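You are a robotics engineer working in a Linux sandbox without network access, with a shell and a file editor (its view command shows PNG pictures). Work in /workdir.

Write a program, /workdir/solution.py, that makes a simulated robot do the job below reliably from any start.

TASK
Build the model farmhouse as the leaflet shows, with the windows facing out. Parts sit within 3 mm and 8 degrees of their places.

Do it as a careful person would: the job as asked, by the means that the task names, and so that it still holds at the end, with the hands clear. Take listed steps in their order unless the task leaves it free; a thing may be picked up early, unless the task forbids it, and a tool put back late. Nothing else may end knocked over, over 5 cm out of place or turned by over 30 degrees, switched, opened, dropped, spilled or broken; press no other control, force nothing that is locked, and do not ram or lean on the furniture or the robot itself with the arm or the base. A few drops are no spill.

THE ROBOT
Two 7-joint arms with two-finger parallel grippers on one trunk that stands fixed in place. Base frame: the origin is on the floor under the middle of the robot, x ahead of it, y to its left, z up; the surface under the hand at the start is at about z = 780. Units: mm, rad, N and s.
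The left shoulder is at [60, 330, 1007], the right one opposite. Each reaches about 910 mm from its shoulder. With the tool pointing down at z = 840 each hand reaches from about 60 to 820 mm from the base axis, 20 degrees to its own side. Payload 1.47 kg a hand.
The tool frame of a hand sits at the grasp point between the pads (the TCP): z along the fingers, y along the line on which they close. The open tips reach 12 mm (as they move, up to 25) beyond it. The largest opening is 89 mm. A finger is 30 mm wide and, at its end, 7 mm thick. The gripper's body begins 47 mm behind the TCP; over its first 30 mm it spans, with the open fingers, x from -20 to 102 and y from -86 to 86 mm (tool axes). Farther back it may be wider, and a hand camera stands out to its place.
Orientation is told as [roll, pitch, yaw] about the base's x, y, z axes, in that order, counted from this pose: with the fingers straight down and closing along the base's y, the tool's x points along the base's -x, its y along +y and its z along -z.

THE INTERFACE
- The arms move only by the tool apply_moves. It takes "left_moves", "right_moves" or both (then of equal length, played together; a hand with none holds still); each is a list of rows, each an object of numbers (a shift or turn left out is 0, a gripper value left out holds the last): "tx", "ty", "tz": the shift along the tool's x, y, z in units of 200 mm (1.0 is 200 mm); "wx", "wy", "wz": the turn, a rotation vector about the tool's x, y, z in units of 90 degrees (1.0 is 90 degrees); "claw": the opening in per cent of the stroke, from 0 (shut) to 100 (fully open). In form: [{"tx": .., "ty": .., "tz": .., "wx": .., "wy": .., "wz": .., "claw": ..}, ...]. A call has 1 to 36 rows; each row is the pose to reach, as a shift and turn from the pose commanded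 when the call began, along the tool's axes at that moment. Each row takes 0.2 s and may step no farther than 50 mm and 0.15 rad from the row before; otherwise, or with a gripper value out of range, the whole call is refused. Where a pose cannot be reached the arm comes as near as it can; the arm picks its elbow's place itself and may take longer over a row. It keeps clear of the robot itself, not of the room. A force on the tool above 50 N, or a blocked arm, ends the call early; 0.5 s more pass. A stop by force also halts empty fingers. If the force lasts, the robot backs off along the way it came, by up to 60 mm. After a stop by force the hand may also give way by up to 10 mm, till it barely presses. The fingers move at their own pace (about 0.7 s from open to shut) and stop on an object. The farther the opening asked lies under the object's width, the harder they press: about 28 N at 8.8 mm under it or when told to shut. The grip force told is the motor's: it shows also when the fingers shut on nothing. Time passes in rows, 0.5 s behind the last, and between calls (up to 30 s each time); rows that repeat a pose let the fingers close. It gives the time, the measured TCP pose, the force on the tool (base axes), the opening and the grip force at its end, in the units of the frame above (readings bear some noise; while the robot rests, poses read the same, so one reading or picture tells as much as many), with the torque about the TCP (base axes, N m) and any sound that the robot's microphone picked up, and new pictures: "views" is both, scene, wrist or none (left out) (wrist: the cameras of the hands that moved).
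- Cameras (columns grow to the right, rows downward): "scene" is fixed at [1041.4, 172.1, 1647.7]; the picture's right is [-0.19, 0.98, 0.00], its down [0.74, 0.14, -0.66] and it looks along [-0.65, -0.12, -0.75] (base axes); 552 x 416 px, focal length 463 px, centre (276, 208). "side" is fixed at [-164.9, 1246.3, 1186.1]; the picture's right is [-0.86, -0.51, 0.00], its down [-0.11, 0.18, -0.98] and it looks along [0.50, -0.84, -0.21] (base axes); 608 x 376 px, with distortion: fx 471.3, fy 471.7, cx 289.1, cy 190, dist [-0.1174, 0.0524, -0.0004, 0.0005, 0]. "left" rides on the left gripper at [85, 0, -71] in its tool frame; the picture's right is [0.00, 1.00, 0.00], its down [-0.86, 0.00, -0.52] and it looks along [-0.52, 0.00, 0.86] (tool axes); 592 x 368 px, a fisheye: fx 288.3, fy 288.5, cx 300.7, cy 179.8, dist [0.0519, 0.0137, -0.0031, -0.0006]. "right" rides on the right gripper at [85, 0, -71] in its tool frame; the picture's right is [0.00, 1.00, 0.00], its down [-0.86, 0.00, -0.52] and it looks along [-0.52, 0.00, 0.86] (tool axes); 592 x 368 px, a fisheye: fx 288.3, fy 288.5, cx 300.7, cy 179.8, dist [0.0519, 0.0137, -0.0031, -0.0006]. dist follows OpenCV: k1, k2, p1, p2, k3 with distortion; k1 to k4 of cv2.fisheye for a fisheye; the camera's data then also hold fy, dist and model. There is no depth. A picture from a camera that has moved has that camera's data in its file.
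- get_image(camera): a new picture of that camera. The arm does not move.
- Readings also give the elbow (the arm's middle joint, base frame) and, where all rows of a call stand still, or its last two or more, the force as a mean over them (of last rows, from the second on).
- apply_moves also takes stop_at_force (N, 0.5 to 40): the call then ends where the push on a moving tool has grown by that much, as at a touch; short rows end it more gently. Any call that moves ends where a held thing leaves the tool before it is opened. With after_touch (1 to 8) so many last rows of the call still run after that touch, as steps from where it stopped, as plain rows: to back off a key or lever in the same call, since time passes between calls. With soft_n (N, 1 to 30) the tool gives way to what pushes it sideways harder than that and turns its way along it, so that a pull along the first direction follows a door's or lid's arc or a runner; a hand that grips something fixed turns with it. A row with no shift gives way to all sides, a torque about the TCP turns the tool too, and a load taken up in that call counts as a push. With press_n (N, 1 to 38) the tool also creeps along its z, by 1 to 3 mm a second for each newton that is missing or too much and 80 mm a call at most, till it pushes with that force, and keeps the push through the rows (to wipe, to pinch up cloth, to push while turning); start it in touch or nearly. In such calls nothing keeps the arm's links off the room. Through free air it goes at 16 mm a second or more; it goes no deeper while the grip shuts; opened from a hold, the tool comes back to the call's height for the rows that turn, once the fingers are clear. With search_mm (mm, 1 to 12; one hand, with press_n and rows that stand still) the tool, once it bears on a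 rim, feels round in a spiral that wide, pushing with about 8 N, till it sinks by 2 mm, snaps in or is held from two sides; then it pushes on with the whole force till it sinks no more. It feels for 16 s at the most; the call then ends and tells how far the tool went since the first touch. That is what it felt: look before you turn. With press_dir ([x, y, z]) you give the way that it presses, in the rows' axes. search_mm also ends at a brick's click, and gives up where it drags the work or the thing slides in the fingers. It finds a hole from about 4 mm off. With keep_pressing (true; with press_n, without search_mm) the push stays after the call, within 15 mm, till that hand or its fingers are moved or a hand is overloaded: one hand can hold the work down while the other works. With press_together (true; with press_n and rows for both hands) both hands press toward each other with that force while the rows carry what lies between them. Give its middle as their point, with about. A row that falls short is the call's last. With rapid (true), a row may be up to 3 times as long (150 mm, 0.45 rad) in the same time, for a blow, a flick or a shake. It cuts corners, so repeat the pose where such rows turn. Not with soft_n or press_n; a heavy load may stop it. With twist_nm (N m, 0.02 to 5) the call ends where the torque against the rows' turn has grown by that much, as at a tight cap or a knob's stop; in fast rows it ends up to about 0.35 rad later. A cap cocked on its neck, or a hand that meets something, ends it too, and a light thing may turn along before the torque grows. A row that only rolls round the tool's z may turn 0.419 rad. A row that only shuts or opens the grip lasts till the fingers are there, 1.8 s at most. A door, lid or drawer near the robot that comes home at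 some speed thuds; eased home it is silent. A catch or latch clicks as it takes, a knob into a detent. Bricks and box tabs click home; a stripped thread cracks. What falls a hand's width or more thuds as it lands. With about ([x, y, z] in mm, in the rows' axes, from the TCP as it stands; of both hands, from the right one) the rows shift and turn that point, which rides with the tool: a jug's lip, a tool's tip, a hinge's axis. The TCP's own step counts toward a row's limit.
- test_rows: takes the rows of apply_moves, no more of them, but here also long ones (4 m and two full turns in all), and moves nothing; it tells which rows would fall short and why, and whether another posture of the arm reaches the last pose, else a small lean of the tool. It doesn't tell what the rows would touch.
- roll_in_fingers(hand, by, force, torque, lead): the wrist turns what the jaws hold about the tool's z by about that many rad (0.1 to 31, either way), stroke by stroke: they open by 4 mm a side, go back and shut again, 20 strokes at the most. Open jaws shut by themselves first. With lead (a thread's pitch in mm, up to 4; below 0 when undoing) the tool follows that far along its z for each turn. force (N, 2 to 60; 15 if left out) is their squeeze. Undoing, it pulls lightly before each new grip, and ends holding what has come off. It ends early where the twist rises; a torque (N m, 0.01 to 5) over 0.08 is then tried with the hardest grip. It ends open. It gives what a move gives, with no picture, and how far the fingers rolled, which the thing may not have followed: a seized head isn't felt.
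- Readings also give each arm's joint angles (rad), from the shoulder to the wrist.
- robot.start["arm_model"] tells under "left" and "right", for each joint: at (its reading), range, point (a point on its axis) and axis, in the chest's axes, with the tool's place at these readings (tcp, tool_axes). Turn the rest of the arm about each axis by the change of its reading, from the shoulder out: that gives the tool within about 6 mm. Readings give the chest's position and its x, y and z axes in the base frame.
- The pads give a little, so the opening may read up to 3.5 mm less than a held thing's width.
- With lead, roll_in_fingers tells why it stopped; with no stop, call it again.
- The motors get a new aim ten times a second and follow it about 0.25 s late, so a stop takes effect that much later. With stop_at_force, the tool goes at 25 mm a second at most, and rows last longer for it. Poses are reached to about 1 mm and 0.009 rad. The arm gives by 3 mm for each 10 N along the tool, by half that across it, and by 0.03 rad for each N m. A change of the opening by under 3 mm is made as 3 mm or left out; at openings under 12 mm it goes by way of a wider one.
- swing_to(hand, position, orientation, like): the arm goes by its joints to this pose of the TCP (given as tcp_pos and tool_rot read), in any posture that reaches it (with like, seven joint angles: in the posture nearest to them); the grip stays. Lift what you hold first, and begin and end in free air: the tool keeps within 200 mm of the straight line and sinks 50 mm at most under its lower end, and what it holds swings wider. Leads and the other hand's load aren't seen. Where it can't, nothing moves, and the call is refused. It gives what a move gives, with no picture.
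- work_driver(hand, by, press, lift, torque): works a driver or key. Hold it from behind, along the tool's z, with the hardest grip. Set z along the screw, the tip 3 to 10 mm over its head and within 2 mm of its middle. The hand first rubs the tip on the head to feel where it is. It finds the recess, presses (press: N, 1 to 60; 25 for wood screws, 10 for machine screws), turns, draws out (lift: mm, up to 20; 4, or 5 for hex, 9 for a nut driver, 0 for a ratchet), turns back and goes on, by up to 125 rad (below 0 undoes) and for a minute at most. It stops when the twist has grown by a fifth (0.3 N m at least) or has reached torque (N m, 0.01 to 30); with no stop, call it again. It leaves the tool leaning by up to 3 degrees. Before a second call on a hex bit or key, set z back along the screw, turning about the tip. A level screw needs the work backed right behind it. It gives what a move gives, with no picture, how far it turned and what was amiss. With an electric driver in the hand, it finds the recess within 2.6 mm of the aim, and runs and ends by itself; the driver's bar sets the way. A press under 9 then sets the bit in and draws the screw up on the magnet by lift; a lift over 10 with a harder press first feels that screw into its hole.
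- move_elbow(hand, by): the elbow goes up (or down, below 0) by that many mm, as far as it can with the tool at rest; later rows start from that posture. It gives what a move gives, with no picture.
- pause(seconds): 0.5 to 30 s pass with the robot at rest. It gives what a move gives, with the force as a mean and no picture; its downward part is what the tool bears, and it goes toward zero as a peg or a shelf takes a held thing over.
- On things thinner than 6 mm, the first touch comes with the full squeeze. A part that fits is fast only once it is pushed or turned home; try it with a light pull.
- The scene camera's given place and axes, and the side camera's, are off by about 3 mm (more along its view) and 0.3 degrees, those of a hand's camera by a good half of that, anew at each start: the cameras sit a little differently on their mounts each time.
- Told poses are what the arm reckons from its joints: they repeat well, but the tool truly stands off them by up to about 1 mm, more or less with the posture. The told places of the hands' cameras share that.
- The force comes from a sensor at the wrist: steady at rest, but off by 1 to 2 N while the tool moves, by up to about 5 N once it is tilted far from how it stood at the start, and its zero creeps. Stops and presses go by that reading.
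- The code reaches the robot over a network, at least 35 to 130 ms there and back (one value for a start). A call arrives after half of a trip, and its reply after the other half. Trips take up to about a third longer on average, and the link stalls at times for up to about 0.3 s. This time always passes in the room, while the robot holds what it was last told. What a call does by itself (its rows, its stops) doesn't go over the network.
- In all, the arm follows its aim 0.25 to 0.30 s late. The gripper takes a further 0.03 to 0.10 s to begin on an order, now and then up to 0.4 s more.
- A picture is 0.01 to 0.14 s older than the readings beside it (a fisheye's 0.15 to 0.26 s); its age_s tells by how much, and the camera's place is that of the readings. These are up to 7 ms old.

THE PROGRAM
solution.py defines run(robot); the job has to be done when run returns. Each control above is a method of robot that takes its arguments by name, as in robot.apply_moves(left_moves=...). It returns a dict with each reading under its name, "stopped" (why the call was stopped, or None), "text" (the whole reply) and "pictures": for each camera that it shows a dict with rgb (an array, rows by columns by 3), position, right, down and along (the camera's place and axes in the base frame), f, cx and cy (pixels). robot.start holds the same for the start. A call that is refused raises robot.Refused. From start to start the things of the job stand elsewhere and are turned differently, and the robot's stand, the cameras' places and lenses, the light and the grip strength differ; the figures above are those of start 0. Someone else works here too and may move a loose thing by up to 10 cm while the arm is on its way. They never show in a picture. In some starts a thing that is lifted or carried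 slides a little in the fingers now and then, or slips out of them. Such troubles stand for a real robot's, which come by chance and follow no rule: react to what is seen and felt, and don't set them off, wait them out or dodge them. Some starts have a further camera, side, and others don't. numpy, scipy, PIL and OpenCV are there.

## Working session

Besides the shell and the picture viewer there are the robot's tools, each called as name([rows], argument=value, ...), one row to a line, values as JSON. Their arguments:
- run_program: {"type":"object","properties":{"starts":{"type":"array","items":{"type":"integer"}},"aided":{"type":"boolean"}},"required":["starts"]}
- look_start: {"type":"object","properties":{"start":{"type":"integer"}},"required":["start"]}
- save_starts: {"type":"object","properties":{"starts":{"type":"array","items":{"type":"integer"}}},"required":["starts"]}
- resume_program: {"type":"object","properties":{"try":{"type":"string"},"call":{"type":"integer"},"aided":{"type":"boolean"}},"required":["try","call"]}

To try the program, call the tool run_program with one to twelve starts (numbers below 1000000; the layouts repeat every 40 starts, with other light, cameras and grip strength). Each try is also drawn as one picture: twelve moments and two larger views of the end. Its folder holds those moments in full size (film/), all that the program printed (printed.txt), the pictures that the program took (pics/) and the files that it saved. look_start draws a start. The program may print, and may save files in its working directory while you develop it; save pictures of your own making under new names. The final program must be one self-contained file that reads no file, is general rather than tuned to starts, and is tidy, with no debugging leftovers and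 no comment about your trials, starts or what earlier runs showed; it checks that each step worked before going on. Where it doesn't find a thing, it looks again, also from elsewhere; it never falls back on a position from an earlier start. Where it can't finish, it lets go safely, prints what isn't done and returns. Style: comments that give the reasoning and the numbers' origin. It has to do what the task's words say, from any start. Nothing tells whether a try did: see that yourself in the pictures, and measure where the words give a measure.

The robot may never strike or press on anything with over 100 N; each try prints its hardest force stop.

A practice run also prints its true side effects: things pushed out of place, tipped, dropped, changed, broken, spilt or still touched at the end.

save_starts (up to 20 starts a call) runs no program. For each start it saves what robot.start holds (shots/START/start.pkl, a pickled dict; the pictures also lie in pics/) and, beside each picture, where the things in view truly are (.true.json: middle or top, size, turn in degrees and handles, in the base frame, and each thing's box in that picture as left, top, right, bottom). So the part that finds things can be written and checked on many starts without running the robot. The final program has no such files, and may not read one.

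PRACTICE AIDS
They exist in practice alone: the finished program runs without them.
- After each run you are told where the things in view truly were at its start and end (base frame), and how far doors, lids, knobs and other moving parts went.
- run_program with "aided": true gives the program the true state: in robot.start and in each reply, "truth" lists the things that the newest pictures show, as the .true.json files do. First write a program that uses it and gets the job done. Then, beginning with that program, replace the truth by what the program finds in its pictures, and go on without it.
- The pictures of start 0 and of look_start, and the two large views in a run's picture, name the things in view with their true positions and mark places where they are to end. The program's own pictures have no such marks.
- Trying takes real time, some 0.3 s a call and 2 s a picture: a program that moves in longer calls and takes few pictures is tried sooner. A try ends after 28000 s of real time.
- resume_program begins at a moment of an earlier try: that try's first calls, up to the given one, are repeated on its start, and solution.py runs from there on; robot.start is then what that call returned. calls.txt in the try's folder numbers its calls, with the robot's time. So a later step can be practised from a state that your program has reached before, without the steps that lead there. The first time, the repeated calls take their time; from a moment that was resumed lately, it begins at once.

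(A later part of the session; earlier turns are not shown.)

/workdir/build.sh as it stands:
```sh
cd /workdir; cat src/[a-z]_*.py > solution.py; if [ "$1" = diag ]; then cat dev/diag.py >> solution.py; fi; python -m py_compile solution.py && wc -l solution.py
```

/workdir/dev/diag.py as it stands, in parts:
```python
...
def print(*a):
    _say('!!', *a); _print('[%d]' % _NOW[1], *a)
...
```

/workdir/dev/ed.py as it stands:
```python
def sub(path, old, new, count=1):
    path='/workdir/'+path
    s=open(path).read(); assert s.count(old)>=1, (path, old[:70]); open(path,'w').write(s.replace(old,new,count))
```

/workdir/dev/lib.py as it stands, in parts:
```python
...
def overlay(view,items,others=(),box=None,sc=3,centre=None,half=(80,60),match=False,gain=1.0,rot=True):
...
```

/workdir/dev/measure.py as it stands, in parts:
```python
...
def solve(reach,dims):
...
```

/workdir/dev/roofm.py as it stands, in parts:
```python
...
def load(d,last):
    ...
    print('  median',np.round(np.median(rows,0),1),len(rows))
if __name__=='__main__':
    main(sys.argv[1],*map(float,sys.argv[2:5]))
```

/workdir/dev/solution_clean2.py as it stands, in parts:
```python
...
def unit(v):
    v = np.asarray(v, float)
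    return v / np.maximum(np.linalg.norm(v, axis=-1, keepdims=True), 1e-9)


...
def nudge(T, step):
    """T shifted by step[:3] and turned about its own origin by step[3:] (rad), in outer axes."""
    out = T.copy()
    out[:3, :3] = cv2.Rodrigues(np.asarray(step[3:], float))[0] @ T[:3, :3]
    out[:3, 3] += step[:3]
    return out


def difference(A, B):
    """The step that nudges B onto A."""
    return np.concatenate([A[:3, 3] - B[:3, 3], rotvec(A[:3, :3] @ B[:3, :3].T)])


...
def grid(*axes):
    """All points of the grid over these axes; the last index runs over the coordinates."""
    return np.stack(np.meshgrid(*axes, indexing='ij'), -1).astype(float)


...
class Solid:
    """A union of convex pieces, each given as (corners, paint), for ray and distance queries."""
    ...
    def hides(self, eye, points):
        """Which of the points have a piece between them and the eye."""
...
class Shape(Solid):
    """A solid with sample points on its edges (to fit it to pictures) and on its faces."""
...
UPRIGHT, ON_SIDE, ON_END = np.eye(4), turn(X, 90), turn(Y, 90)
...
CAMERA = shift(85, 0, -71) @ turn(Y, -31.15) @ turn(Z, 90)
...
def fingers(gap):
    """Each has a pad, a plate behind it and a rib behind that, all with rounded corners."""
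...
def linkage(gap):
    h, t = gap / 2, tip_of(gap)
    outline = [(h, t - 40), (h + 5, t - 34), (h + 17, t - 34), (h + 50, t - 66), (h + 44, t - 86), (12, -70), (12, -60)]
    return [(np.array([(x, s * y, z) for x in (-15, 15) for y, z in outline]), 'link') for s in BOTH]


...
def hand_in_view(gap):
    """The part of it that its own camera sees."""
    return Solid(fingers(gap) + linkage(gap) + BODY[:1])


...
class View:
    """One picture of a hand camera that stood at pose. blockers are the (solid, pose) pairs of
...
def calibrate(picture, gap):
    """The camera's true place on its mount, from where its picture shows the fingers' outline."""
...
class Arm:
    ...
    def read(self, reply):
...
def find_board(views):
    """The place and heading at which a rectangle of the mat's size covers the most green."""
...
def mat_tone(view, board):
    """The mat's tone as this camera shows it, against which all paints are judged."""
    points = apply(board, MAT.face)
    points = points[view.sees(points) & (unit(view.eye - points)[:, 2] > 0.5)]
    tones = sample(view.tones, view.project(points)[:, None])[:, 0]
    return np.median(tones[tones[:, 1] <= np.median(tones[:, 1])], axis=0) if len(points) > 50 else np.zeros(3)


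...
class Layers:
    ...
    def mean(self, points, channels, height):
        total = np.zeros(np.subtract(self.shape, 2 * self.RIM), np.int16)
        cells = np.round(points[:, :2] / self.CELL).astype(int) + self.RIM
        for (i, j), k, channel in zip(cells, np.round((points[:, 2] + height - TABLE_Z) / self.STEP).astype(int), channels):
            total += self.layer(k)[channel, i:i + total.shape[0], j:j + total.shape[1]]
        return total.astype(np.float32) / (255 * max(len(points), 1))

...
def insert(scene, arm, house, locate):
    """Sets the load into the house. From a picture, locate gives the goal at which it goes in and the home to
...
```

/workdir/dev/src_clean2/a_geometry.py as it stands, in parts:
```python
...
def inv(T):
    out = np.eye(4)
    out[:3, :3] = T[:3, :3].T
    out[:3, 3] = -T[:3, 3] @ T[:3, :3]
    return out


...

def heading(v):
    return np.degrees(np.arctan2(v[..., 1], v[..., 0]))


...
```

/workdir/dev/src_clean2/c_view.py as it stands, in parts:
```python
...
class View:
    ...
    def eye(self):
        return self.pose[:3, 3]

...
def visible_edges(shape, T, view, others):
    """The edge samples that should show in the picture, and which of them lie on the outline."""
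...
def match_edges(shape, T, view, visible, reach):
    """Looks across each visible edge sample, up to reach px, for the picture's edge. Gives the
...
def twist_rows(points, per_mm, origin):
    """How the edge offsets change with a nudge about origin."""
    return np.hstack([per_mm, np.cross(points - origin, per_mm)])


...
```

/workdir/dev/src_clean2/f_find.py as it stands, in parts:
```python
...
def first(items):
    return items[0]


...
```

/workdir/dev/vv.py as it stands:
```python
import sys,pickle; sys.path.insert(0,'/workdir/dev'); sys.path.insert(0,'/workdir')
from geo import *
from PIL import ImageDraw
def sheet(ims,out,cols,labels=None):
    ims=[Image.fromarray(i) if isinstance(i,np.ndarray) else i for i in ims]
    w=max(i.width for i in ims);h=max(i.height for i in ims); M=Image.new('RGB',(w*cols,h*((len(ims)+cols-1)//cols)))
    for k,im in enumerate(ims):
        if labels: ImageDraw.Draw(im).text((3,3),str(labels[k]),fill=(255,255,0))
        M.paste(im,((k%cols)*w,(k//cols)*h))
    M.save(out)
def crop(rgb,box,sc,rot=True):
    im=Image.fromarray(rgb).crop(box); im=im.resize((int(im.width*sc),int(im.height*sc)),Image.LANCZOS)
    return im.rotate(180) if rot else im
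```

View /tmp/a.png

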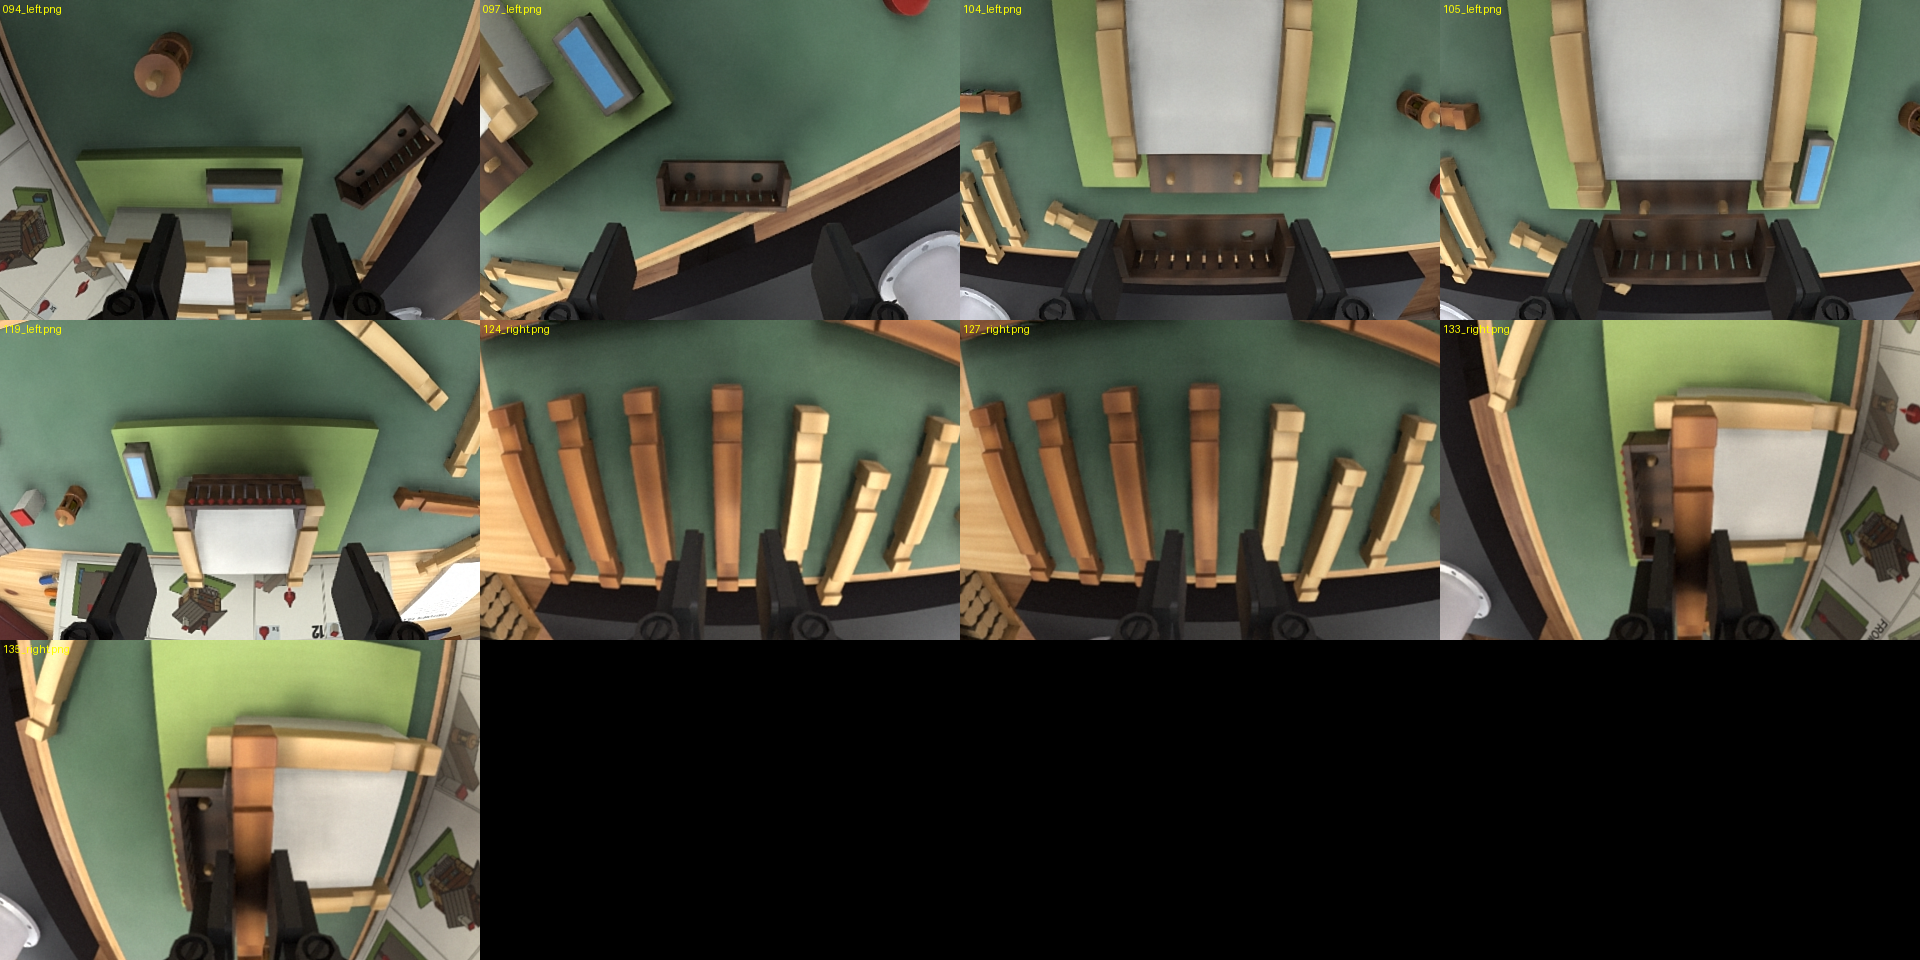

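```bash
cd /workdir && cat > dev/tcal.py <<'E'
exec(open('/workdir/dev/lib.py').read())
import json,os
def pic(f):
    d=json.load(open(f.replace('.png','.json'))); d['rgb']=np.array(Image.open(f).convert('RGB')); return d
if __name__=='__main__':
    rows=[]
    for f in sorted(glob.glob('/workdir/runs/0[34]*_start*/pics/000_[lr]*.png')):
        p=pic(f); M=calibrate(p,88.7); s=difference(M,UPRIGHT)
        rows.append((f,s))
    seen=set()
    for f,s in rows:
        key=(f.split('_start')[1])
        if key in seen: continue
        seen.add(key)
        if np.abs(s[:3]).max()>2.5 or '4023' in f: print(f[14:],s[:3].round(2),np.degrees(s[3:]).round(2))
    a=np.array([s for _,s in rows]); print(len(seen),a[:,:3].std(0),np.degrees(a[:,3:]).std(0))
E
python dev/tcal.py
```

```text
031_start41/pics/000_right.png [-0.34 -0.85  2.59] [ 0.06 -0.01 -0.16]
031_start44/pics/000_right.png [-0.34  1.37  5.35] [0.07 0.01 0.12]
031_start45/pics/000_right.png [ 0.69 -0.51  2.73] [0.05 0.09 0.09]
031_start48/pics/000_left.png [-0.73 -0.25  2.71] [0.1  0.03 0.09]
033_start49/pics/000_left.png [0.14 0.47 5.95] [0.07 0.07 0.05]
033_start55/pics/000_left.png [-0.83  0.26  2.65] [0.04 0.04 0.19]
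033_start57/pics/000_left.png [0.04 1.38 4.82] [ 0.07 -0.01  0.05]
033_start83/pics/000_left.png [-0.71 -0.28 -4.  ] [-0.01 -0.05  0.04]
034_start30/pics/000_right.png [0.42 0.51 6.9 ] [0.14 0.02 0.01]
034_start33/pics/000_left.png [ 0.47 -0.17  2.62] [ 0.07 -0.01  0.06]
034_start33/pics/000_right.png [-0.95  0.07  3.2 ] [0.1  0.09 0.03]
035_start36/pics/000_left.png [ 0.4  -0.86 -2.7 ] [ 0.06 -0.02 -0.07]
035_start38/pics/000_right.png [0.1  0.63 3.39] [ 0.04  0.03 -0.11]
035_start39/pics/000_right.png [2.65 0.11 0.58] [0.05 0.14 0.16]
041_start2011/pics/000_left.png [-1.7  -0.83 -3.53] [0.03 0.   0.02]
041_start2032/pics/000_right.png [-0.43 -1.54 -3.11] [ 0.08 -0.06 -0.07]
041_start2039/pics/000_left.png [-1.1  -0.42 -2.57] [0.01 0.07 0.05]
041_start2039/pics/000_right.png [1.4  0.8  2.88] [0.06 0.06 0.05]
042_start4001/pics/000_right.png [-0.08 -1.33  3.94] [0.14 0.09 0.01]
042_start4023/pics/000_left.png [ 0.41 -1.33 -2.72] [0.03 0.06 0.05]
042_start4023/pics/000_right.png [-0.22 -1.26  0.29] [ 0.01 -0.01  0.1 ]
78 [1.11683767 0.87596238 2.05602348] [0.03065961 0.04732866 0.09372579]
```

View /workdir/runs/042_start4023/pics/000_right.png

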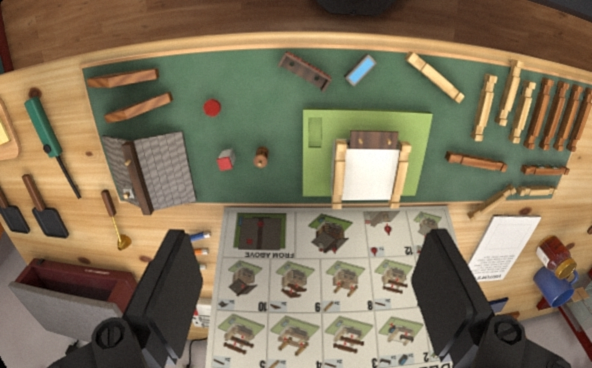

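```bash
cd /workdir && cat > /tmp/t1.py <<'E'
exec(open('/workdir/dev/tcal.py').read().split("if __name__")[0])
out=[]
for n in ('right','left'):
    p=pic(f'/workdir/runs/042_start4023/pics/000_{n}.png'); M=calibrate(p,88.7)
    v=View(p,CAMERA@M); sh=Shape(fingers(88.7),1.5)
    out.append(overlay(v,[(sh,UPRIGHT)],[(Solid(linkage(88.7)),UPRIGHT)],box=(60,200,540,368),sc=3.5,gain=1.8,rot=False))
o=Image.new('RGB',(out[0].width,2*out[0].height))
for k,i in enumerate(out): o.paste(i,(0,k*i.height))
o.save('/tmp/a.png')
E
python /tmp/t1.py; bash build.sh diag
```

```text
2262 solution.py
```

View /tmp/a.png

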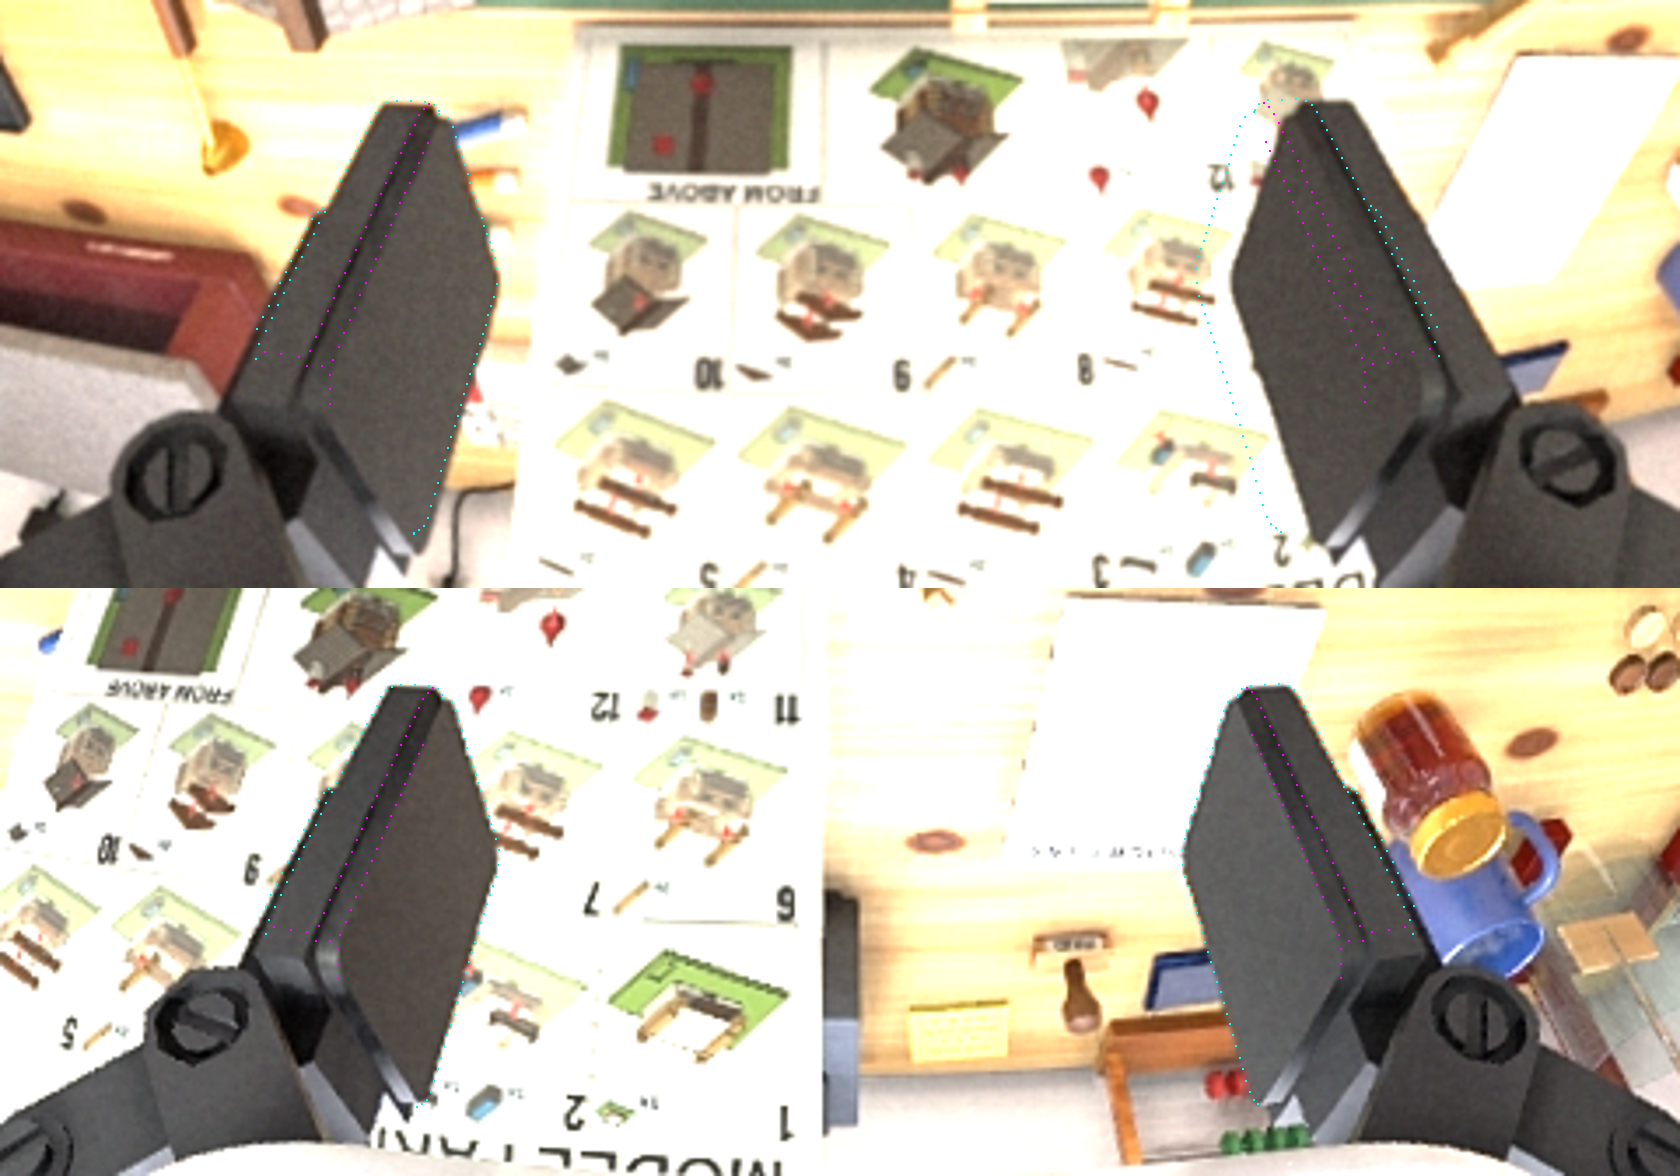

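```bash
cd /workdir && cp dev/solution_clean2.py solution.py && ls shots | tr '\n' ' '; ls shots/$(ls shots | head -1) shots/$(ls shots | head -1)/pics; grep -n "def calibrate" -A 20 src/c_view.py
```

```text
0 1 10 11 12 123 13 14 15 16 163 17 18 19 2 20 21 22 23 24 25 26 27 28 29 3 30 31 32 33 34 35 4 40 41 42 43 44 45 46 47 48 49 5 50 51 52 53 54 55 56 6 7 8 83 9 shots/0:
pics
start.pkl

shots/0/pics:
000_left.json
000_left.png
000_left.true.json
000_right.json
000_right.png
000_right.true.json
000_scene.json
000_scene.png
000_scene.true.json
000_side.json
000_side.png
000_side.true.json
132:def calibrate(picture, gap):
133-    """The camera's true place on its mount, from where its picture shows the fingers' outline."""
134-    view, both, links = View(picture, CAMERA), Shape(fingers(gap), 1.5), Solid(linkage(gap))
135-    # The mount is off by about 1 mm across the view, 1.7 mm along it, and 0.1 degrees.
136-    stiffness, moved = 1 / np.array([1, 1, 1.7, 0.002, 0.002, 0.002]) ** 2, np.zeros(6)
137-    for reach in (7, 5, 4, 3, 2, 2, 1.5, 1.5):
138-        view.pose = CAMERA @ nudge(UPRIGHT, moved)
139-        index, outline, _ = visible_edges(both, UPRIGHT, view, [(links, UPRIGHT)])
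140-        behind = both.edge[index] + 0.6 * both.edge_out[index]
141-        behind += 60 * unit(behind - view.eye)
142-        keep = outline & ~both.hides(view.eye, behind) & ~links.hides(view.eye, behind)
143-        points, per_mm, offset, weight, _ = match_edges(both, UPRIGHT, view, (index[keep], True, False), reach)
144-        weight = 4 * weight / (1 + (offset / (0.35 * reach)) ** 2)
145-        rows = -twist_rows(points, per_mm, view.eye) @ np.kron(np.eye(2), CAMERA[:3, :3])
146-        moved += np.linalg.solve(rows.T @ (rows * weight[:, None]) + np.diag(stiffness),
147-                                 rows.T @ (weight * offset) - stiffness * moved)
148-    return nudge(UPRIGHT, moved)
```

save_starts(starts=[5000,5001,5002,5003,5004,5005,5006,5007,5008,5009,5010,5011,5012,5013,5014,5015,5016,5017,5018,5019])

```text
shots/5000: start.pkl, pics/000_scene.true.json, pics/000_right.true.json, pics/000_left.true.json, pics/000_side.true.json
shots/5001: start.pkl, pics/000_scene.true.json, pics/000_right.true.json, pics/000_left.true.json, pics/000_side.true.json
shots/5002: start.pkl, pics/000_scene.true.json, pics/000_right.true.json, pics/000_left.true.json, pics/000_side.true.json
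shots/5003: start.pkl, pics/000_scene.true.json, pics/000_right.true.json, pics/000_left.true.json, pics/000_side.true.json
shots/5004: start.pkl, pics/000_scene.true.json, pics/000_right.true.json, pics/000_left.true.json, pics/000_side.true.json
shots/5005: start.pkl, pics/000_scene.true.json, pics/000_right.true.json, pics/000_left.true.json, pics/000_side.true.json
shots/5006: start.pkl, pics/000_scene.true.json, pics/000_right.true.json, pics/000_left.true.json, pics/000_side.true.json
shots/5007: start.pkl, pics/000_scene.true.json, pics/000_right.true.json, pics/000_left.true.json, pics/000_side.true.json
shots/5008: start.pkl, pics/000_scene.true.json, pics/000_right.true.json, pics/000_left.true.json, pics/000_side.true.json
shots/5009: start.pkl, pics/000_scene.true.json, pics/000_right.true.json, pics/000_left.true.json, pics/000_side.true.json
shots/5010: start.pkl, pics/000_scene.true.json, pics/000_right.true.json, pics/000_left.true.json, pics/000_side.true.json
shots/5011: start.pkl, pics/000_scene.true.json, pics/000_right.true.json, pics/000_left.true.json, pics/000_side.true.json
shots/5012: start.pkl, pics/000_scene.true.json, pics/000_right.true.json, pics/000_left.true.json, pics/000_side.true.json
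shots/5013: start.pkl, pics/000_scene.true.json, pics/000_right.true.json, pics/000_left.true.json, pics/000_side.true.json
shots/5014: start.pkl, pics/000_scene.true.json, pics/000_right.true.json, pics/000_left.true.json, pics/000_side.true.json
shots/5015: start.pkl, pics/000_scene.true.json, pics/000_right.true.json, pics/000_left.true.json, pics/000_side.true.json
shots/5016: start.pkl, pics/000_scene.true.json, pics/000_right.true.json, pics/000_left.true.json, pics/000_side.true.json
shots/5017: start.pkl, pics/000_scene.true.json, pics/000_right.true.json, pics/000_left.true.json, pics/000_side.true.json
shots/5018: start.pkl, pics/000_scene.true.json, pics/000_right.true.json, pics/000_left.true.json, pics/000_side.true.json
shots/5019: start.pkl, pics/000_scene.true.json, pics/000_right.true.json, pics/000_left.true.json, pics/000_side.true.json
```

save_starts(starts=[5020,5021,5022,5023,5024,5025,5026,5027,5028,5029,5030,5031,5032,5033,5034,5035,5036,5037,5038,5039])

```text
shots/5020: start.pkl, pics/000_scene.true.json, pics/000_right.true.json, pics/000_left.true.json, pics/000_side.true.json
shots/5021: start.pkl, pics/000_scene.true.json, pics/000_right.true.json, pics/000_left.true.json, pics/000_side.true.json
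shots/5022: start.pkl, pics/000_scene.true.json, pics/000_right.true.json, pics/000_left.true.json, pics/000_side.true.json
shots/5023: start.pkl, pics/000_scene.true.json, pics/000_right.true.json, pics/000_left.true.json, pics/000_side.true.json
shots/5024: start.pkl, pics/000_scene.true.json, pics/000_right.true.json, pics/000_left.true.json, pics/000_side.true.json
shots/5025: start.pkl, pics/000_scene.true.json, pics/000_right.true.json, pics/000_left.true.json, pics/000_side.true.json
shots/5026: start.pkl, pics/000_scene.true.json, pics/000_right.true.json, pics/000_left.true.json, pics/000_side.true.json
shots/5027: start.pkl, pics/000_scene.true.json, pics/000_right.true.json, pics/000_left.true.json, pics/000_side.true.json
shots/5028: start.pkl, pics/000_scene.true.json, pics/000_right.true.json, pics/000_left.true.json, pics/000_side.true.json
shots/5029: start.pkl, pics/000_scene.true.json, pics/000_right.true.json, pics/000_left.true.json, pics/000_side.true.json
shots/5030: start.pkl, pics/000_scene.true.json, pics/000_right.true.json, pics/000_left.true.json, pics/000_side.true.json
shots/5031: start.pkl, pics/000_scene.true.json, pics/000_right.true.json, pics/000_left.true.json, pics/000_side.true.json
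shots/5032: start.pkl, pics/000_scene.true.json, pics/000_right.true.json, pics/000_left.true.json, pics/000_side.true.json
shots/5033: start.pkl, pics/000_scene.true.json, pics/000_right.true.json, pics/000_left.true.json, pics/000_side.true.json
shots/5034: start.pkl, pics/000_scene.true.json, pics/000_right.true.json, pics/000_left.true.json, pics/000_side.true.json
shots/5035: start.pkl, pics/000_scene.true.json, pics/000_right.true.json, pics/000_left.true.json, pics/000_side.true.json
shots/5036: start.pkl, pics/000_scene.true.json, pics/000_right.true.json, pics/000_left.true.json, pics/000_side.true.json
shots/5037: start.pkl, pics/000_scene.true.json, pics/000_right.true.json, pics/000_left.true.json, pics/000_side.true.json
shots/5038: start.pkl, pics/000_scene.true.json, pics/000_right.true.json, pics/000_left.true.json, pics/000_side.true.json
shots/5039: start.pkl, pics/000_scene.true.json, pics/000_right.true.json, pics/000_left.true.json, pics/000_side.true.json
```

```bash
cd /workdir && cp src/c_view.py /tmp/c_view_old.py && python - <<'E'
import sys; sys.path.insert(0,'dev')
s=open('src/c_view.py').read()
i=s.index('def calibrate(')
s=s[:i]+'''def calibrate(picture, gap):
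    """The camera's true place on its mount, from where its picture shows the fingers' outline."""
    view, both, links = View(picture, CAMERA), Shape(fingers(gap), 1.5), Solid(linkage(gap))
    # The mount is off by about 1 mm across the view, 2.2 mm along it, and 0.1 degrees.
    stiffness = 1 / np.array([1, 1, 2.2, 0.002, 0.002, 0.002]) ** 2

    def outline():
        index, outer, _ = visible_edges(both, UPRIGHT, view, [(links, UPRIGHT)])
        behind = both.edge[index] + 0.6 * both.edge_out[index]
        behind += 60 * unit(behind - view.eye)
        return index[outer & ~both.hides(view.eye, behind) & ~links.hides(view.eye, behind)], True, False

    def fitted(moved, reaches, edges):
        for reach in reaches:
            view.pose = CAMERA @ nudge(UPRIGHT, moved)
            points, per_mm, offset, weight, _ = match_edges(both, UPRIGHT, view, edges or outline(), reach)
            weight = 4 * weight / (1 + (offset / (0.35 * reach)) ** 2)
            rows = -twist_rows(points, per_mm, view.eye) @ np.kron(np.eye(2), CAMERA[:3, :3])
            moved = moved + np.linalg.solve(rows.T @ (rows * weight[:, None]) + np.diag(stiffness),
                                            rows.T @ (weight * offset) - stiffness * moved)
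        return weight.mean(), moved

    # Each mm shifts the outline by 2 to 3 px, and a fit draws in only from 5 px or so. From farther off it may settle
    # on one finger and on clutter beside the other, so it is begun all over four times the usual error.
    starts, edges = grid((-3, 0, 3), (-3, 0, 3), (-9, -4.5, 0, 4.5, 9), 0, 0, 0).reshape(-1, 6), outline()
    _, moved = max((fitted(start, (7, 5, 4, 3, 2), edges) for start in starts), key=first)
    return nudge(UPRIGHT, fitted(moved, (3, 2, 2, 1.5, 1.5), None)[1])
'''
open('src/c_view.py','w').write(s)
E
grep -n "^def first" -A 3 src/*.py
cat > dev/tcal.py <<'E'
exec(open('/workdir/dev/lib.py').read())
import json,os
cv2.setNumThreads(1)
_s=open('/workdir/dev/src_clean2/c_view.py').read(); exec(_s[_s.index('def calibrate('):].replace('def calibrate','def calibrate_old'))
def pic(f):
    d=json.load(open(f.replace('.png','.json'))); d['rgb']=np.array(Image.open(f).convert('RGB')); return d
both,links=Shape(fingers(88.7),1.5),Solid(linkage(88.7))
def score(p,M):
    view=View(p,CAMERA@M)
    index, outer, _ = visible_edges(both, UPRIGHT, view, [(links, UPRIGHT)])
    behind = both.edge[index] + 0.6 * both.edge_out[index]; behind += 60 * unit(behind - view.eye)
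    idx=index[outer & ~both.hides(view.eye, behind) & ~links.hides(view.eye, behind)]
    pts,_,off,w,_=match_edges(both,UPRIGHT,view,(idx,True,False),2)
    g=w*np.exp(-off**2)
    return [g[pts[:,1]*s>0].mean() for s in (-1,1)]
if __name__=='__main__':
    fs={}
    for f in sorted(glob.glob('/workdir/runs/0*_start*/pics/000_[lr]*.png'))+sorted(glob.glob('/workdir/shots/*/pics/000_[lr]*.png')):
        key=(f.split('/')[-3].split('start')[-1],f.split('_')[-1][:-4])
        if 'resume' not in f: fs[key]=f
    res={}
    t=time.process_time()
    for key,f in fs.items():
        p=pic(f); M=calibrate(p,88.7); O=calibrate_old(p,88.7)
        res[key]=(f,difference(M,UPRIGHT),difference(O,UPRIGHT),score(p,M),score(p,O))
    print(len(res),(time.process_time()-t)/len(res))
    pickle.dump(res,open('/tmp/cal.pkl','wb'))
    for key,(f,m,o,sm,so) in res.items():
        if np.abs(m-o)[:3].max()>0.3 or min(sm)<0.55: print(key,m[:3].round(2),o[:3].round(2),np.round(sm,2),np.round(so,2))
    a=np.array([r[1] for r in res.values()]); print(a[:,:3].mean(0),a[:,:3].std(0),np.abs(a[:,:3]).max(0)); print(np.percentile([min(r[3]) for r in res.values()],[0,1,5,25,50,75]))
E
python dev/tcal.py
```

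```text
src/f_find.py:268:def first(items):
src/f_find.py-269-    return items[0]
src/f_find.py-270-
src/f_find.py-271-
250 0.534705075904
('83', 'left') [-2.67  0.61  0.48] [-0.71 -0.28 -4.  ] [0.81 0.77] [0.56 0.26]
('4023', 'right') [-2.7  -0.31  5.74] [-0.22 -1.26  0.29] [0.79 0.84] [0.48 0.12]
('4', 'left') [-1.92 -0.25  4.31] [ 0.46 -1.29 -0.83] [0.83 0.72] [0.57 0.12]
('5015', 'left') [0.3  1.24 1.35] [0.32 1.26 1.35] [0.61 0.54] [0.62 0.54]
('5027', 'right') [-1.8   0.75  3.54] [-0.09  0.15 -0.24] [0.8  0.75] [0.59 0.12]
[ 0.0540811  -0.0218057   0.31470868] [1.01255012 0.99254183 2.13426612] [3.0006924  2.80690903 6.90861016]
[0.53898945 0.57516991 0.61097504 0.69876403 0.74917694 0.78390038]
```

```bash
cd /workdir && cat dev/ed.py && python - <<'E'
import sys; sys.path.insert(0,'dev')
from ed import sub
sub('src/f_find.py','''def first(items):
    return items[0]


''','')
sub('src/a_geometry.py','''def heading(v):''','''def first(items):
    return items[0]


def heading(v):''')
E
cat dev/tboard.py | head -40
cat > dev/tboard2.py <<'E'
exec(open('/workdir/dev/tcal.py').read().split("if __name__")[0])
cal=pickle.load(open('/tmp/cal.pkl','rb'))
def tool_pose(p):
    C=np.eye(4); C[:3,0],C[:3,1],C[:3,2],C[:3,3]=p['right'],p['down'],p['along'],p['position']
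    U,_,V=np.linalg.svd(C[:3,:3]); C[:3,:3]=U@V
    return C@inv(CAMERA)
def mkview(f,m,gap=89):
    p=pic(f); T=tool_pose(p)
    return View(p,T@CAMERA@nudge(UPRIGHT,m),[(hand_in_view(gap),T)])
if __name__=='__main__':
    out={}
    for s in sorted({k[0] for k in cal},key=lambda s:(int(s)%40,int(s))):
        vs=[mkview(*cal[s,n][:2]) for n in ('left','right')]
        B=find_board(vs)
        out[s]=(B,None if B is None else [mat_tone(v,B) for v in vs])
    pickle.dump(out,open('/tmp/board.pkl','wb'))
    for L in range(40):
        rows=[(s,B) for s,(B,c) in out.items() if int(s)%40==L]
        P=np.array([[*B[:2,3],heading(B[:3,0])] for s,B in rows if B is not None])
        print(L,len(rows),np.median(P,0).round(1),'dev',np.abs(P-np.median(P,0)).max(0).round(1),[s for s,B in rows if B is None],[s for s,(B,c) in out.items() if int(s)%40==L and c and any(not x.any() for x in c)])
    C=np.array([x for B,c in out.values() if c for x in c]); print(C.mean(0),C.std(0),C.min(0),C.max(0))
E
python dev/tboard2.py
```

```text
def sub(path, old, new, count=1):
    path='/workdir/'+path
    s=open(path).read(); assert s.count(old)>=1, (path, old[:70]); open(path,'w').write(s.replace(old,new,count))
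import sys,os,json; sys.path.insert(0,'/workdir/dev')
from lg import *
def start_views(s):
    class R: start=pickle.load(open(f'/workdir/shots/{s}/start.pkl','rb'))
    return [Arm(R,h).view for h in('left','right')]
def sides(B,views):
    f=np.zeros(4); a=np.zeros(4)
    for v in views:
        vis=visible_edges(MAT,B,v,[])
        if len(vis[0]):
            _,_,off,w,wanted=match_edges(MAT,B,v,vis,2); e=MAT.edge[vis[0]]
            k=np.where(np.abs(e[:,1])>453,2+(e[:,1]>0),(e[:,0]>0)*1)
            f+=np.bincount(k,np.minimum(w/.7,wanted)*np.exp(-(off/1.4)**2),4); a+=np.bincount(k,wanted,4)
    return f,a
if __name__=='__main__':
    S=sorted(map(int,sys.argv[1:] or os.listdir('/workdir/shots')),key=lambda s:(s%40,s))
    for s in S:
        V=start_views(s); B=find_board(V)
        if B is None: print(s,None); continue
        f,a=sides(B,V); print(s,B[:2,3].round(),'%.1f'%heading(B[:3,0]),'near/far/right/left',' '.join('%d/%d'%x for x in zip(f,a)),flush=True)
0 3 [4.165e+02 5.510e+01 3.000e-01] dev [1.1 1.2 0. ] [] []
1 4 [ 4.147e+02 -1.421e+02 -1.000e-01] dev [2.6 0.5 0.5] [] []
2 4 [ 419.3 -101.1    0. ] dev [2.2 3.1 0.1] [] []
3 7 [667.5 -99.5  -0. ] dev [1.8 2.  0.4] [] []
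4 4 [4.103e+02 8.600e+00 1.000e-01] dev [0.9 1.6 0.1] [] []
5 3 [468.8 -51.1  -0. ] dev [0.3 1.3 0.1] [] []
6 4 [4.111e+02 6.310e+01 3.000e-01] dev [0.4 2.8 0.1] [] []
7 3 [469.7 -50.1   0. ] dev [0.  1.4 0.1] [] []
8 4 [ 4.682e+02 -1.503e+02  1.000e-01] dev [0.5 1.5 0.2] [] []
9 4 [368.3  50.3  -0. ] dev [2.8 0.6 0.4] [] []
10 3 [3.701e+02 4.970e+01 1.000e-01] dev [1.3 1.  0.1] [] []
11 4 [ 3.687e+02 -4.960e+01  1.000e-01] dev [1.7 0.5 0.1] [] []
12 5 [ 3.682e+02 -9.980e+01  1.000e-01] dev [1.6 1.1 0.1] [] []
13 3 [ 519.1 -149.7   -0. ] dev [1.4 1.  0.2] [] []
14 3 [ 4.187e+02 -5.050e+01 -1.000e-01] dev [1.1 0.9 0.1] [] []
15 4 [ 3.694e+02  3.000e-01 -1.000e-01] dev [1.8 1.1 0.3] [] []
16 4 [4.683e+02 4.920e+01 1.000e-01] dev [0.5 1.3 0.1] [] []
17 5 [517.9 -99.6   0. ] dev [1.6 0.9 0.6] [] []
18 2 [369.  -99.6   0. ] dev [0.8 0.2 0.1] [] []
19 3 [512.  -79.4  -0.6] dev [2.6 0.7 0. ] [] []
20 2 [ 359.9 -148.9    0.4] dev [0.5 0.3 0. ] [] []
21 3 [ 518.2 -100.8    0. ] dev [1.  0.5 0.2] [] []
22 2 [ 469.2 -100.5    0. ] dev [0.4 0.8 0.1] [] []
23 3 [ 419.6 -100.3    0. ] dev [1.2 0.9 0.1] [] []
24 2 [ 3.694e+02 -4.000e-01  1.000e-01] dev [0.4 0.6 0. ] [] []
25 2 [4.685e+02 5.050e+01 1.000e-01] dev [0.7 0.4 0.1] [] []
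26 3 [ 368.5 -101.7    0. ] dev [1.  1.1 0. ] [] []
27 2 [ 3.699e+02  5.050e+01 -1.000e-01] dev [0.6 0.2 0.1] [] []
28 4 [368.4  50.1   0. ] dev [1.3 0.7 0.1] [] []
29 2 [4.675e+02 4.810e+01 1.000e-01] dev [0.5 0.7 0.1] [] []
30 2 [ 4.691e+02 -4.860e+01  1.000e-01] dev [0.5 0.6 0. ] [] []
31 2 [ 5.177e+02 -0.000e+00  1.000e-01] dev [1.2 0.8 0. ] [] []
32 4 [368.6 -49.6  -0. ] dev [2.8 0.9 0.2] [] []
33 2 [ 3.687e+02 -1.004e+02  1.000e-01] dev [0.1 0.5 0. ] [] []
34 2 [ 3.700e+02 -1.496e+02  2.000e-01] dev [1.1 0.7 0.1] [] []
35 2 [509.1 -46.8   0. ] dev [0.7 0.1 0. ] [] []
36 2 [4.183e+02 4.970e+01 1.000e-01] dev [0.  0.9 0. ] [] []
37 3 [4.667e+02 6.000e-01 1.000e-01] dev [1.6 1.9 0.1] [] []
38 2 [ 5.175e+02  3.000e-01 -2.000e-01] dev [0.6 0.3 0.3] [] []
39 3 [ 4.686e+02 -1.495e+02 -1.000e-01] dev [1.  1.  0.1] [] []
[-0.02517281  0.00740716 -0.0057599 ] [0.09945308 0.03091677 0.02239984] [-0.28539747 -0.09233503 -0.07013762] [0.38441193 0.1428299  0.04510896]
```

```bash
cd /workdir && cat > dev/tcast.py <<'E'
exec(open('/workdir/dev/tboard2.py').read().rsplit("if __name__",1)[0])
bd=pickle.load(open('/tmp/board.pkl','rb'))
D=[]
seen=set()
for d in sorted(glob.glob('/workdir/runs/0[34]*_start*')):
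    s=d.split('start')[-1]
    if s in seen or s not in bd: continue
    seen.add(s)
    for k,n in enumerate(('left','right')):
        fs=sorted(glob.glob(d+f'/pics/*_{n}.png'),key=lambda f:int(os.path.basename(f).split('_')[0]))[1:7]
        t=[mat_tone(mkview(f,cal[s,n][1]),bd[s][0]) for f in fs]; t=[x for x in t if x.any()]
        if len(t)>2:
            e=np.median(t,0)-bd[s][1][k]; D.append(e)
            if abs(e[0])>0.25 or np.abs(e[1:]).max()>0.035: print(s,n,e.round(2),bd[s][1][k].round(2),np.std(t,0).round(2))
D=np.array(D); print(len(D),D.mean(0).round(3),D.std(0).round(3))
for s,(B,c) in bd.items():
    for x in c:
        if abs(x[1])>0.08: print(s,x.round(2))
E
python dev/tcast.py
```

```text
43 left [-0.57 -0.09  0.06] [ 0.28  0.12 -0.07] [0.13 0.01 0.01]
43 right [-0.48 -0.05  0.02] [ 0.22  0.04 -0.04] [0.11 0.01 0.01]
83 left [-0.2  -0.04  0.02] [ 0.05  0.14 -0.01] [0.06 0.02 0.01]
83 right [-0.17 -0.05  0.02] [ 0.05  0.04 -0.03] [0.04 0.01 0.01]
2003 left [-0.5  -0.1   0.05] [ 0.34  0.11 -0.07] [0.09 0.02 0.01]
2003 right [-0.36 -0.04  0.01] [0.29 0.07 0.02] [0.14 0.01 0.01]
2019 left [-0.25 -0.02  0.01] [-0.04  0.08  0.  ] [0.09 0.01 0.01]
78 [-0.079 -0.004 -0.002] [0.115 0.02  0.012]
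43 [ 0.28  0.12 -0.07]
83 [ 0.05  0.14 -0.01]
123 [-0.    0.13  0.  ]
2003 [ 0.34  0.11 -0.07]
51 [ 0.01 -0.09 -0.06]
18 [ 0.   -0.08 -0.04]
2019 [-0.04  0.08  0.  ]
5036 [ 0.11  0.11 -0.03]
```

```bash
cd /workdir && cat dev/lg.py; grep -n "tones\|cast" src/*.py | cut -c1-190; for s in 2003 2019 2011 2026 35 38; do echo $s $(grep confirm runs/041_start$s/diag.txt | grep -v house | grep -o ' 0\.[0-9][0-9] ' | sort -n | awk '{a[NR]=$1} END{print a[1],a[2],a[3],a[int(NR/2)],a[NR]}'); done
```

```text
import sys; sys.path.insert(0,'/workdir/dev')
from lib import *
KINDS={k.name:k for k in KIT+[WINDOW]}
class Entry:
    def __init__(s,e):
        s.__dict__.update(e); s.e=e
    def view(s):
        p=dict(s.pic); p['rgb']=cv2.imdecode(p['rgb'],1)
        return View(p,s.pose,[(hand_in_view(round(g)),T) for g,T in s.hand],s.cast)
    def scene(s):
        sc=Scene(s.board); sc.parts=[Part(KINDS[n] if pcs is None else Kind(n,pcs,spins(1),spacing=3.0),T) for n,T,pcs in s.parts]; return sc
    @property
    def part(s): return s.scene.parts[s.index]
    @property
    def name(s): return s.parts[s.index][0] if s.index is not None else None
    @property
    def tool(s): return s.hand[0][1]
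def load_log(run):
    return [Entry(e) for e in pickle.load(open(glob.glob(f'/workdir/runs/{run}/log.pkl')[0],'rb'))]
if __name__=='__main__':
    # lg.py run call[,call..] [half] [scale]
    L=load_log(sys.argv[1]); half=int(sys.argv[3]) if len(sys.argv)>3 else 110; sc=float(sys.argv[4]) if len(sys.argv)>4 else 2; ims=[]; labels=[]
    for c in map(int,sys.argv[2].split(',')):
        e=[e for e in L if e.call==c][0]; v=e.view
        if half: ims.append(overlay(v,[(e.part.kind.shape,e.part.pose)] if len(sys.argv)>5 else [],e.scene.solids(e.part),centre=e.part.middle,half=(half,half),sc=sc))
        else: ims.append(Image.fromarray(v.rgb).rotate(180))
        labels.append(f'{c} {e.what} {e.name}')
    sheet(ims,'/tmp/a.png',min(len(ims),max(1,1400//ims[0].width)),labels)
src/c_view.py:8:    the hand and its load, which may stand in the picture. cast is the camera's colour cast."""
src/c_view.py:10:    def __init__(self, picture, pose, blockers=(), cast=(0, 0, 0)):
src/c_view.py:11:        self.pose, self.blockers, self.cast = pose, list(blockers), np.float32(cast)
src/c_view.py:25:    def tones(self):
src/c_view.py:28:        return np.log(self.smooth + 8) @ mix - np.float32([4.65, -0.22, 0.2]) - self.cast
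src/d_arm.py:44:        self.cast, self.refused = np.zeros(3), []
src/d_arm.py:57:        self.view = picture and View(picture, self.pose @ CAMERA @ self.mount, blockers, self.cast)
src/e_scene.py:24:        # Whatever the camera's cast, the mat is the greenest large thing, and greener than white by 0.23.
src/e_scene.py:25:        limit = min(np.percentile(view.tones[..., 1], 2), 0.2) + 0.12
src/e_scene.py:28:        mat |= shown & (sample(view.tones, view.project(points))[..., 1] < limit)
src/e_scene.py:48:    tones = sample(view.tones, view.project(points)[:, None])[:, 0]
src/e_scene.py:49:    return np.median(tones[tones[:, 1] <= np.median(tones[:, 1])], axis=0) if len(points) > 50 else np.zeros(3)
src/f_find.py:10:def likeness(tones, paint, level=1.0):
src/f_find.py:13:    misfit = (((tones[..., 0] - bright + 0.75 * (1 - level)) / 0.5) ** 2 + ((tones[..., 2] - yellow) / 0.12) ** 2
src/f_find.py:14:              + ((tones[..., 1] - warm) / (0.3 if paint == 'red' else 0.1)) ** 2)
src/f_find.py:18:def facing_tones(shape, T, view, others, chosen):
src/f_find.py:19:    """The tones at those of the chosen face samples that the picture shows, and which they are."""
src/f_find.py:23:    return (sample(view.tones, view.project(points[shown])[:, None])[:, 0] if shown.any() else np.zeros((0, 3))), shown
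src/f_find.py:41:        tones, shown = facing_tones(shape, T, view, others, sparse)
src/f_find.py:45:            paints.append(likeness(tones[own], paint, level[own]))
src/f_find.py:107:                tones, weight = sample(view.tones, fine[..., :2]), sample(unhidden, fine[..., :2]) * fine[..., 2]
src/f_find.py:108:                slopes = [cv2.Scharr(tones * np.float32([1, 1.5, 1.5]), cv2.CV_32F, n, 1 - n, scale=1 / 32) for n in (0, 1)]
src/f_find.py:115:                planes = np.moveaxis(np.ascontiguousarray(np.moveaxis(tones, -1, 0)), 0, -1)
src/f_find.py:203:        # A beam of the house casts a ghost into many planes; no one place is to use up all the tries.
src/f_find.py:250:    reds = [facing_tones(mark, T, view, others, True)[0][:, 1] for view in views if np.linalg.norm(view.eye - T[:3, 3]) < 300]
src/f_find.py:262:        on_panes, on_wood = (facing_tones(shape, T, view, others, chosen)[0] for chosen in (panes, wood))
src/i_job.py:25:                    arm.cast = mat_tone(arm.view, board)
2003 0.00 0.29 0.33 0.52 0.71
2019 0.39 0.53 0.58 0.62 0.76
2011 0.05 0.40 0.44 0.64 0.73
2026 0.29 0.43 0.46 0.61 0.70
35 0.32 0.33 0.50 0.65 0.72
38 0.32 0.38 0.49 0.61 0.73
```

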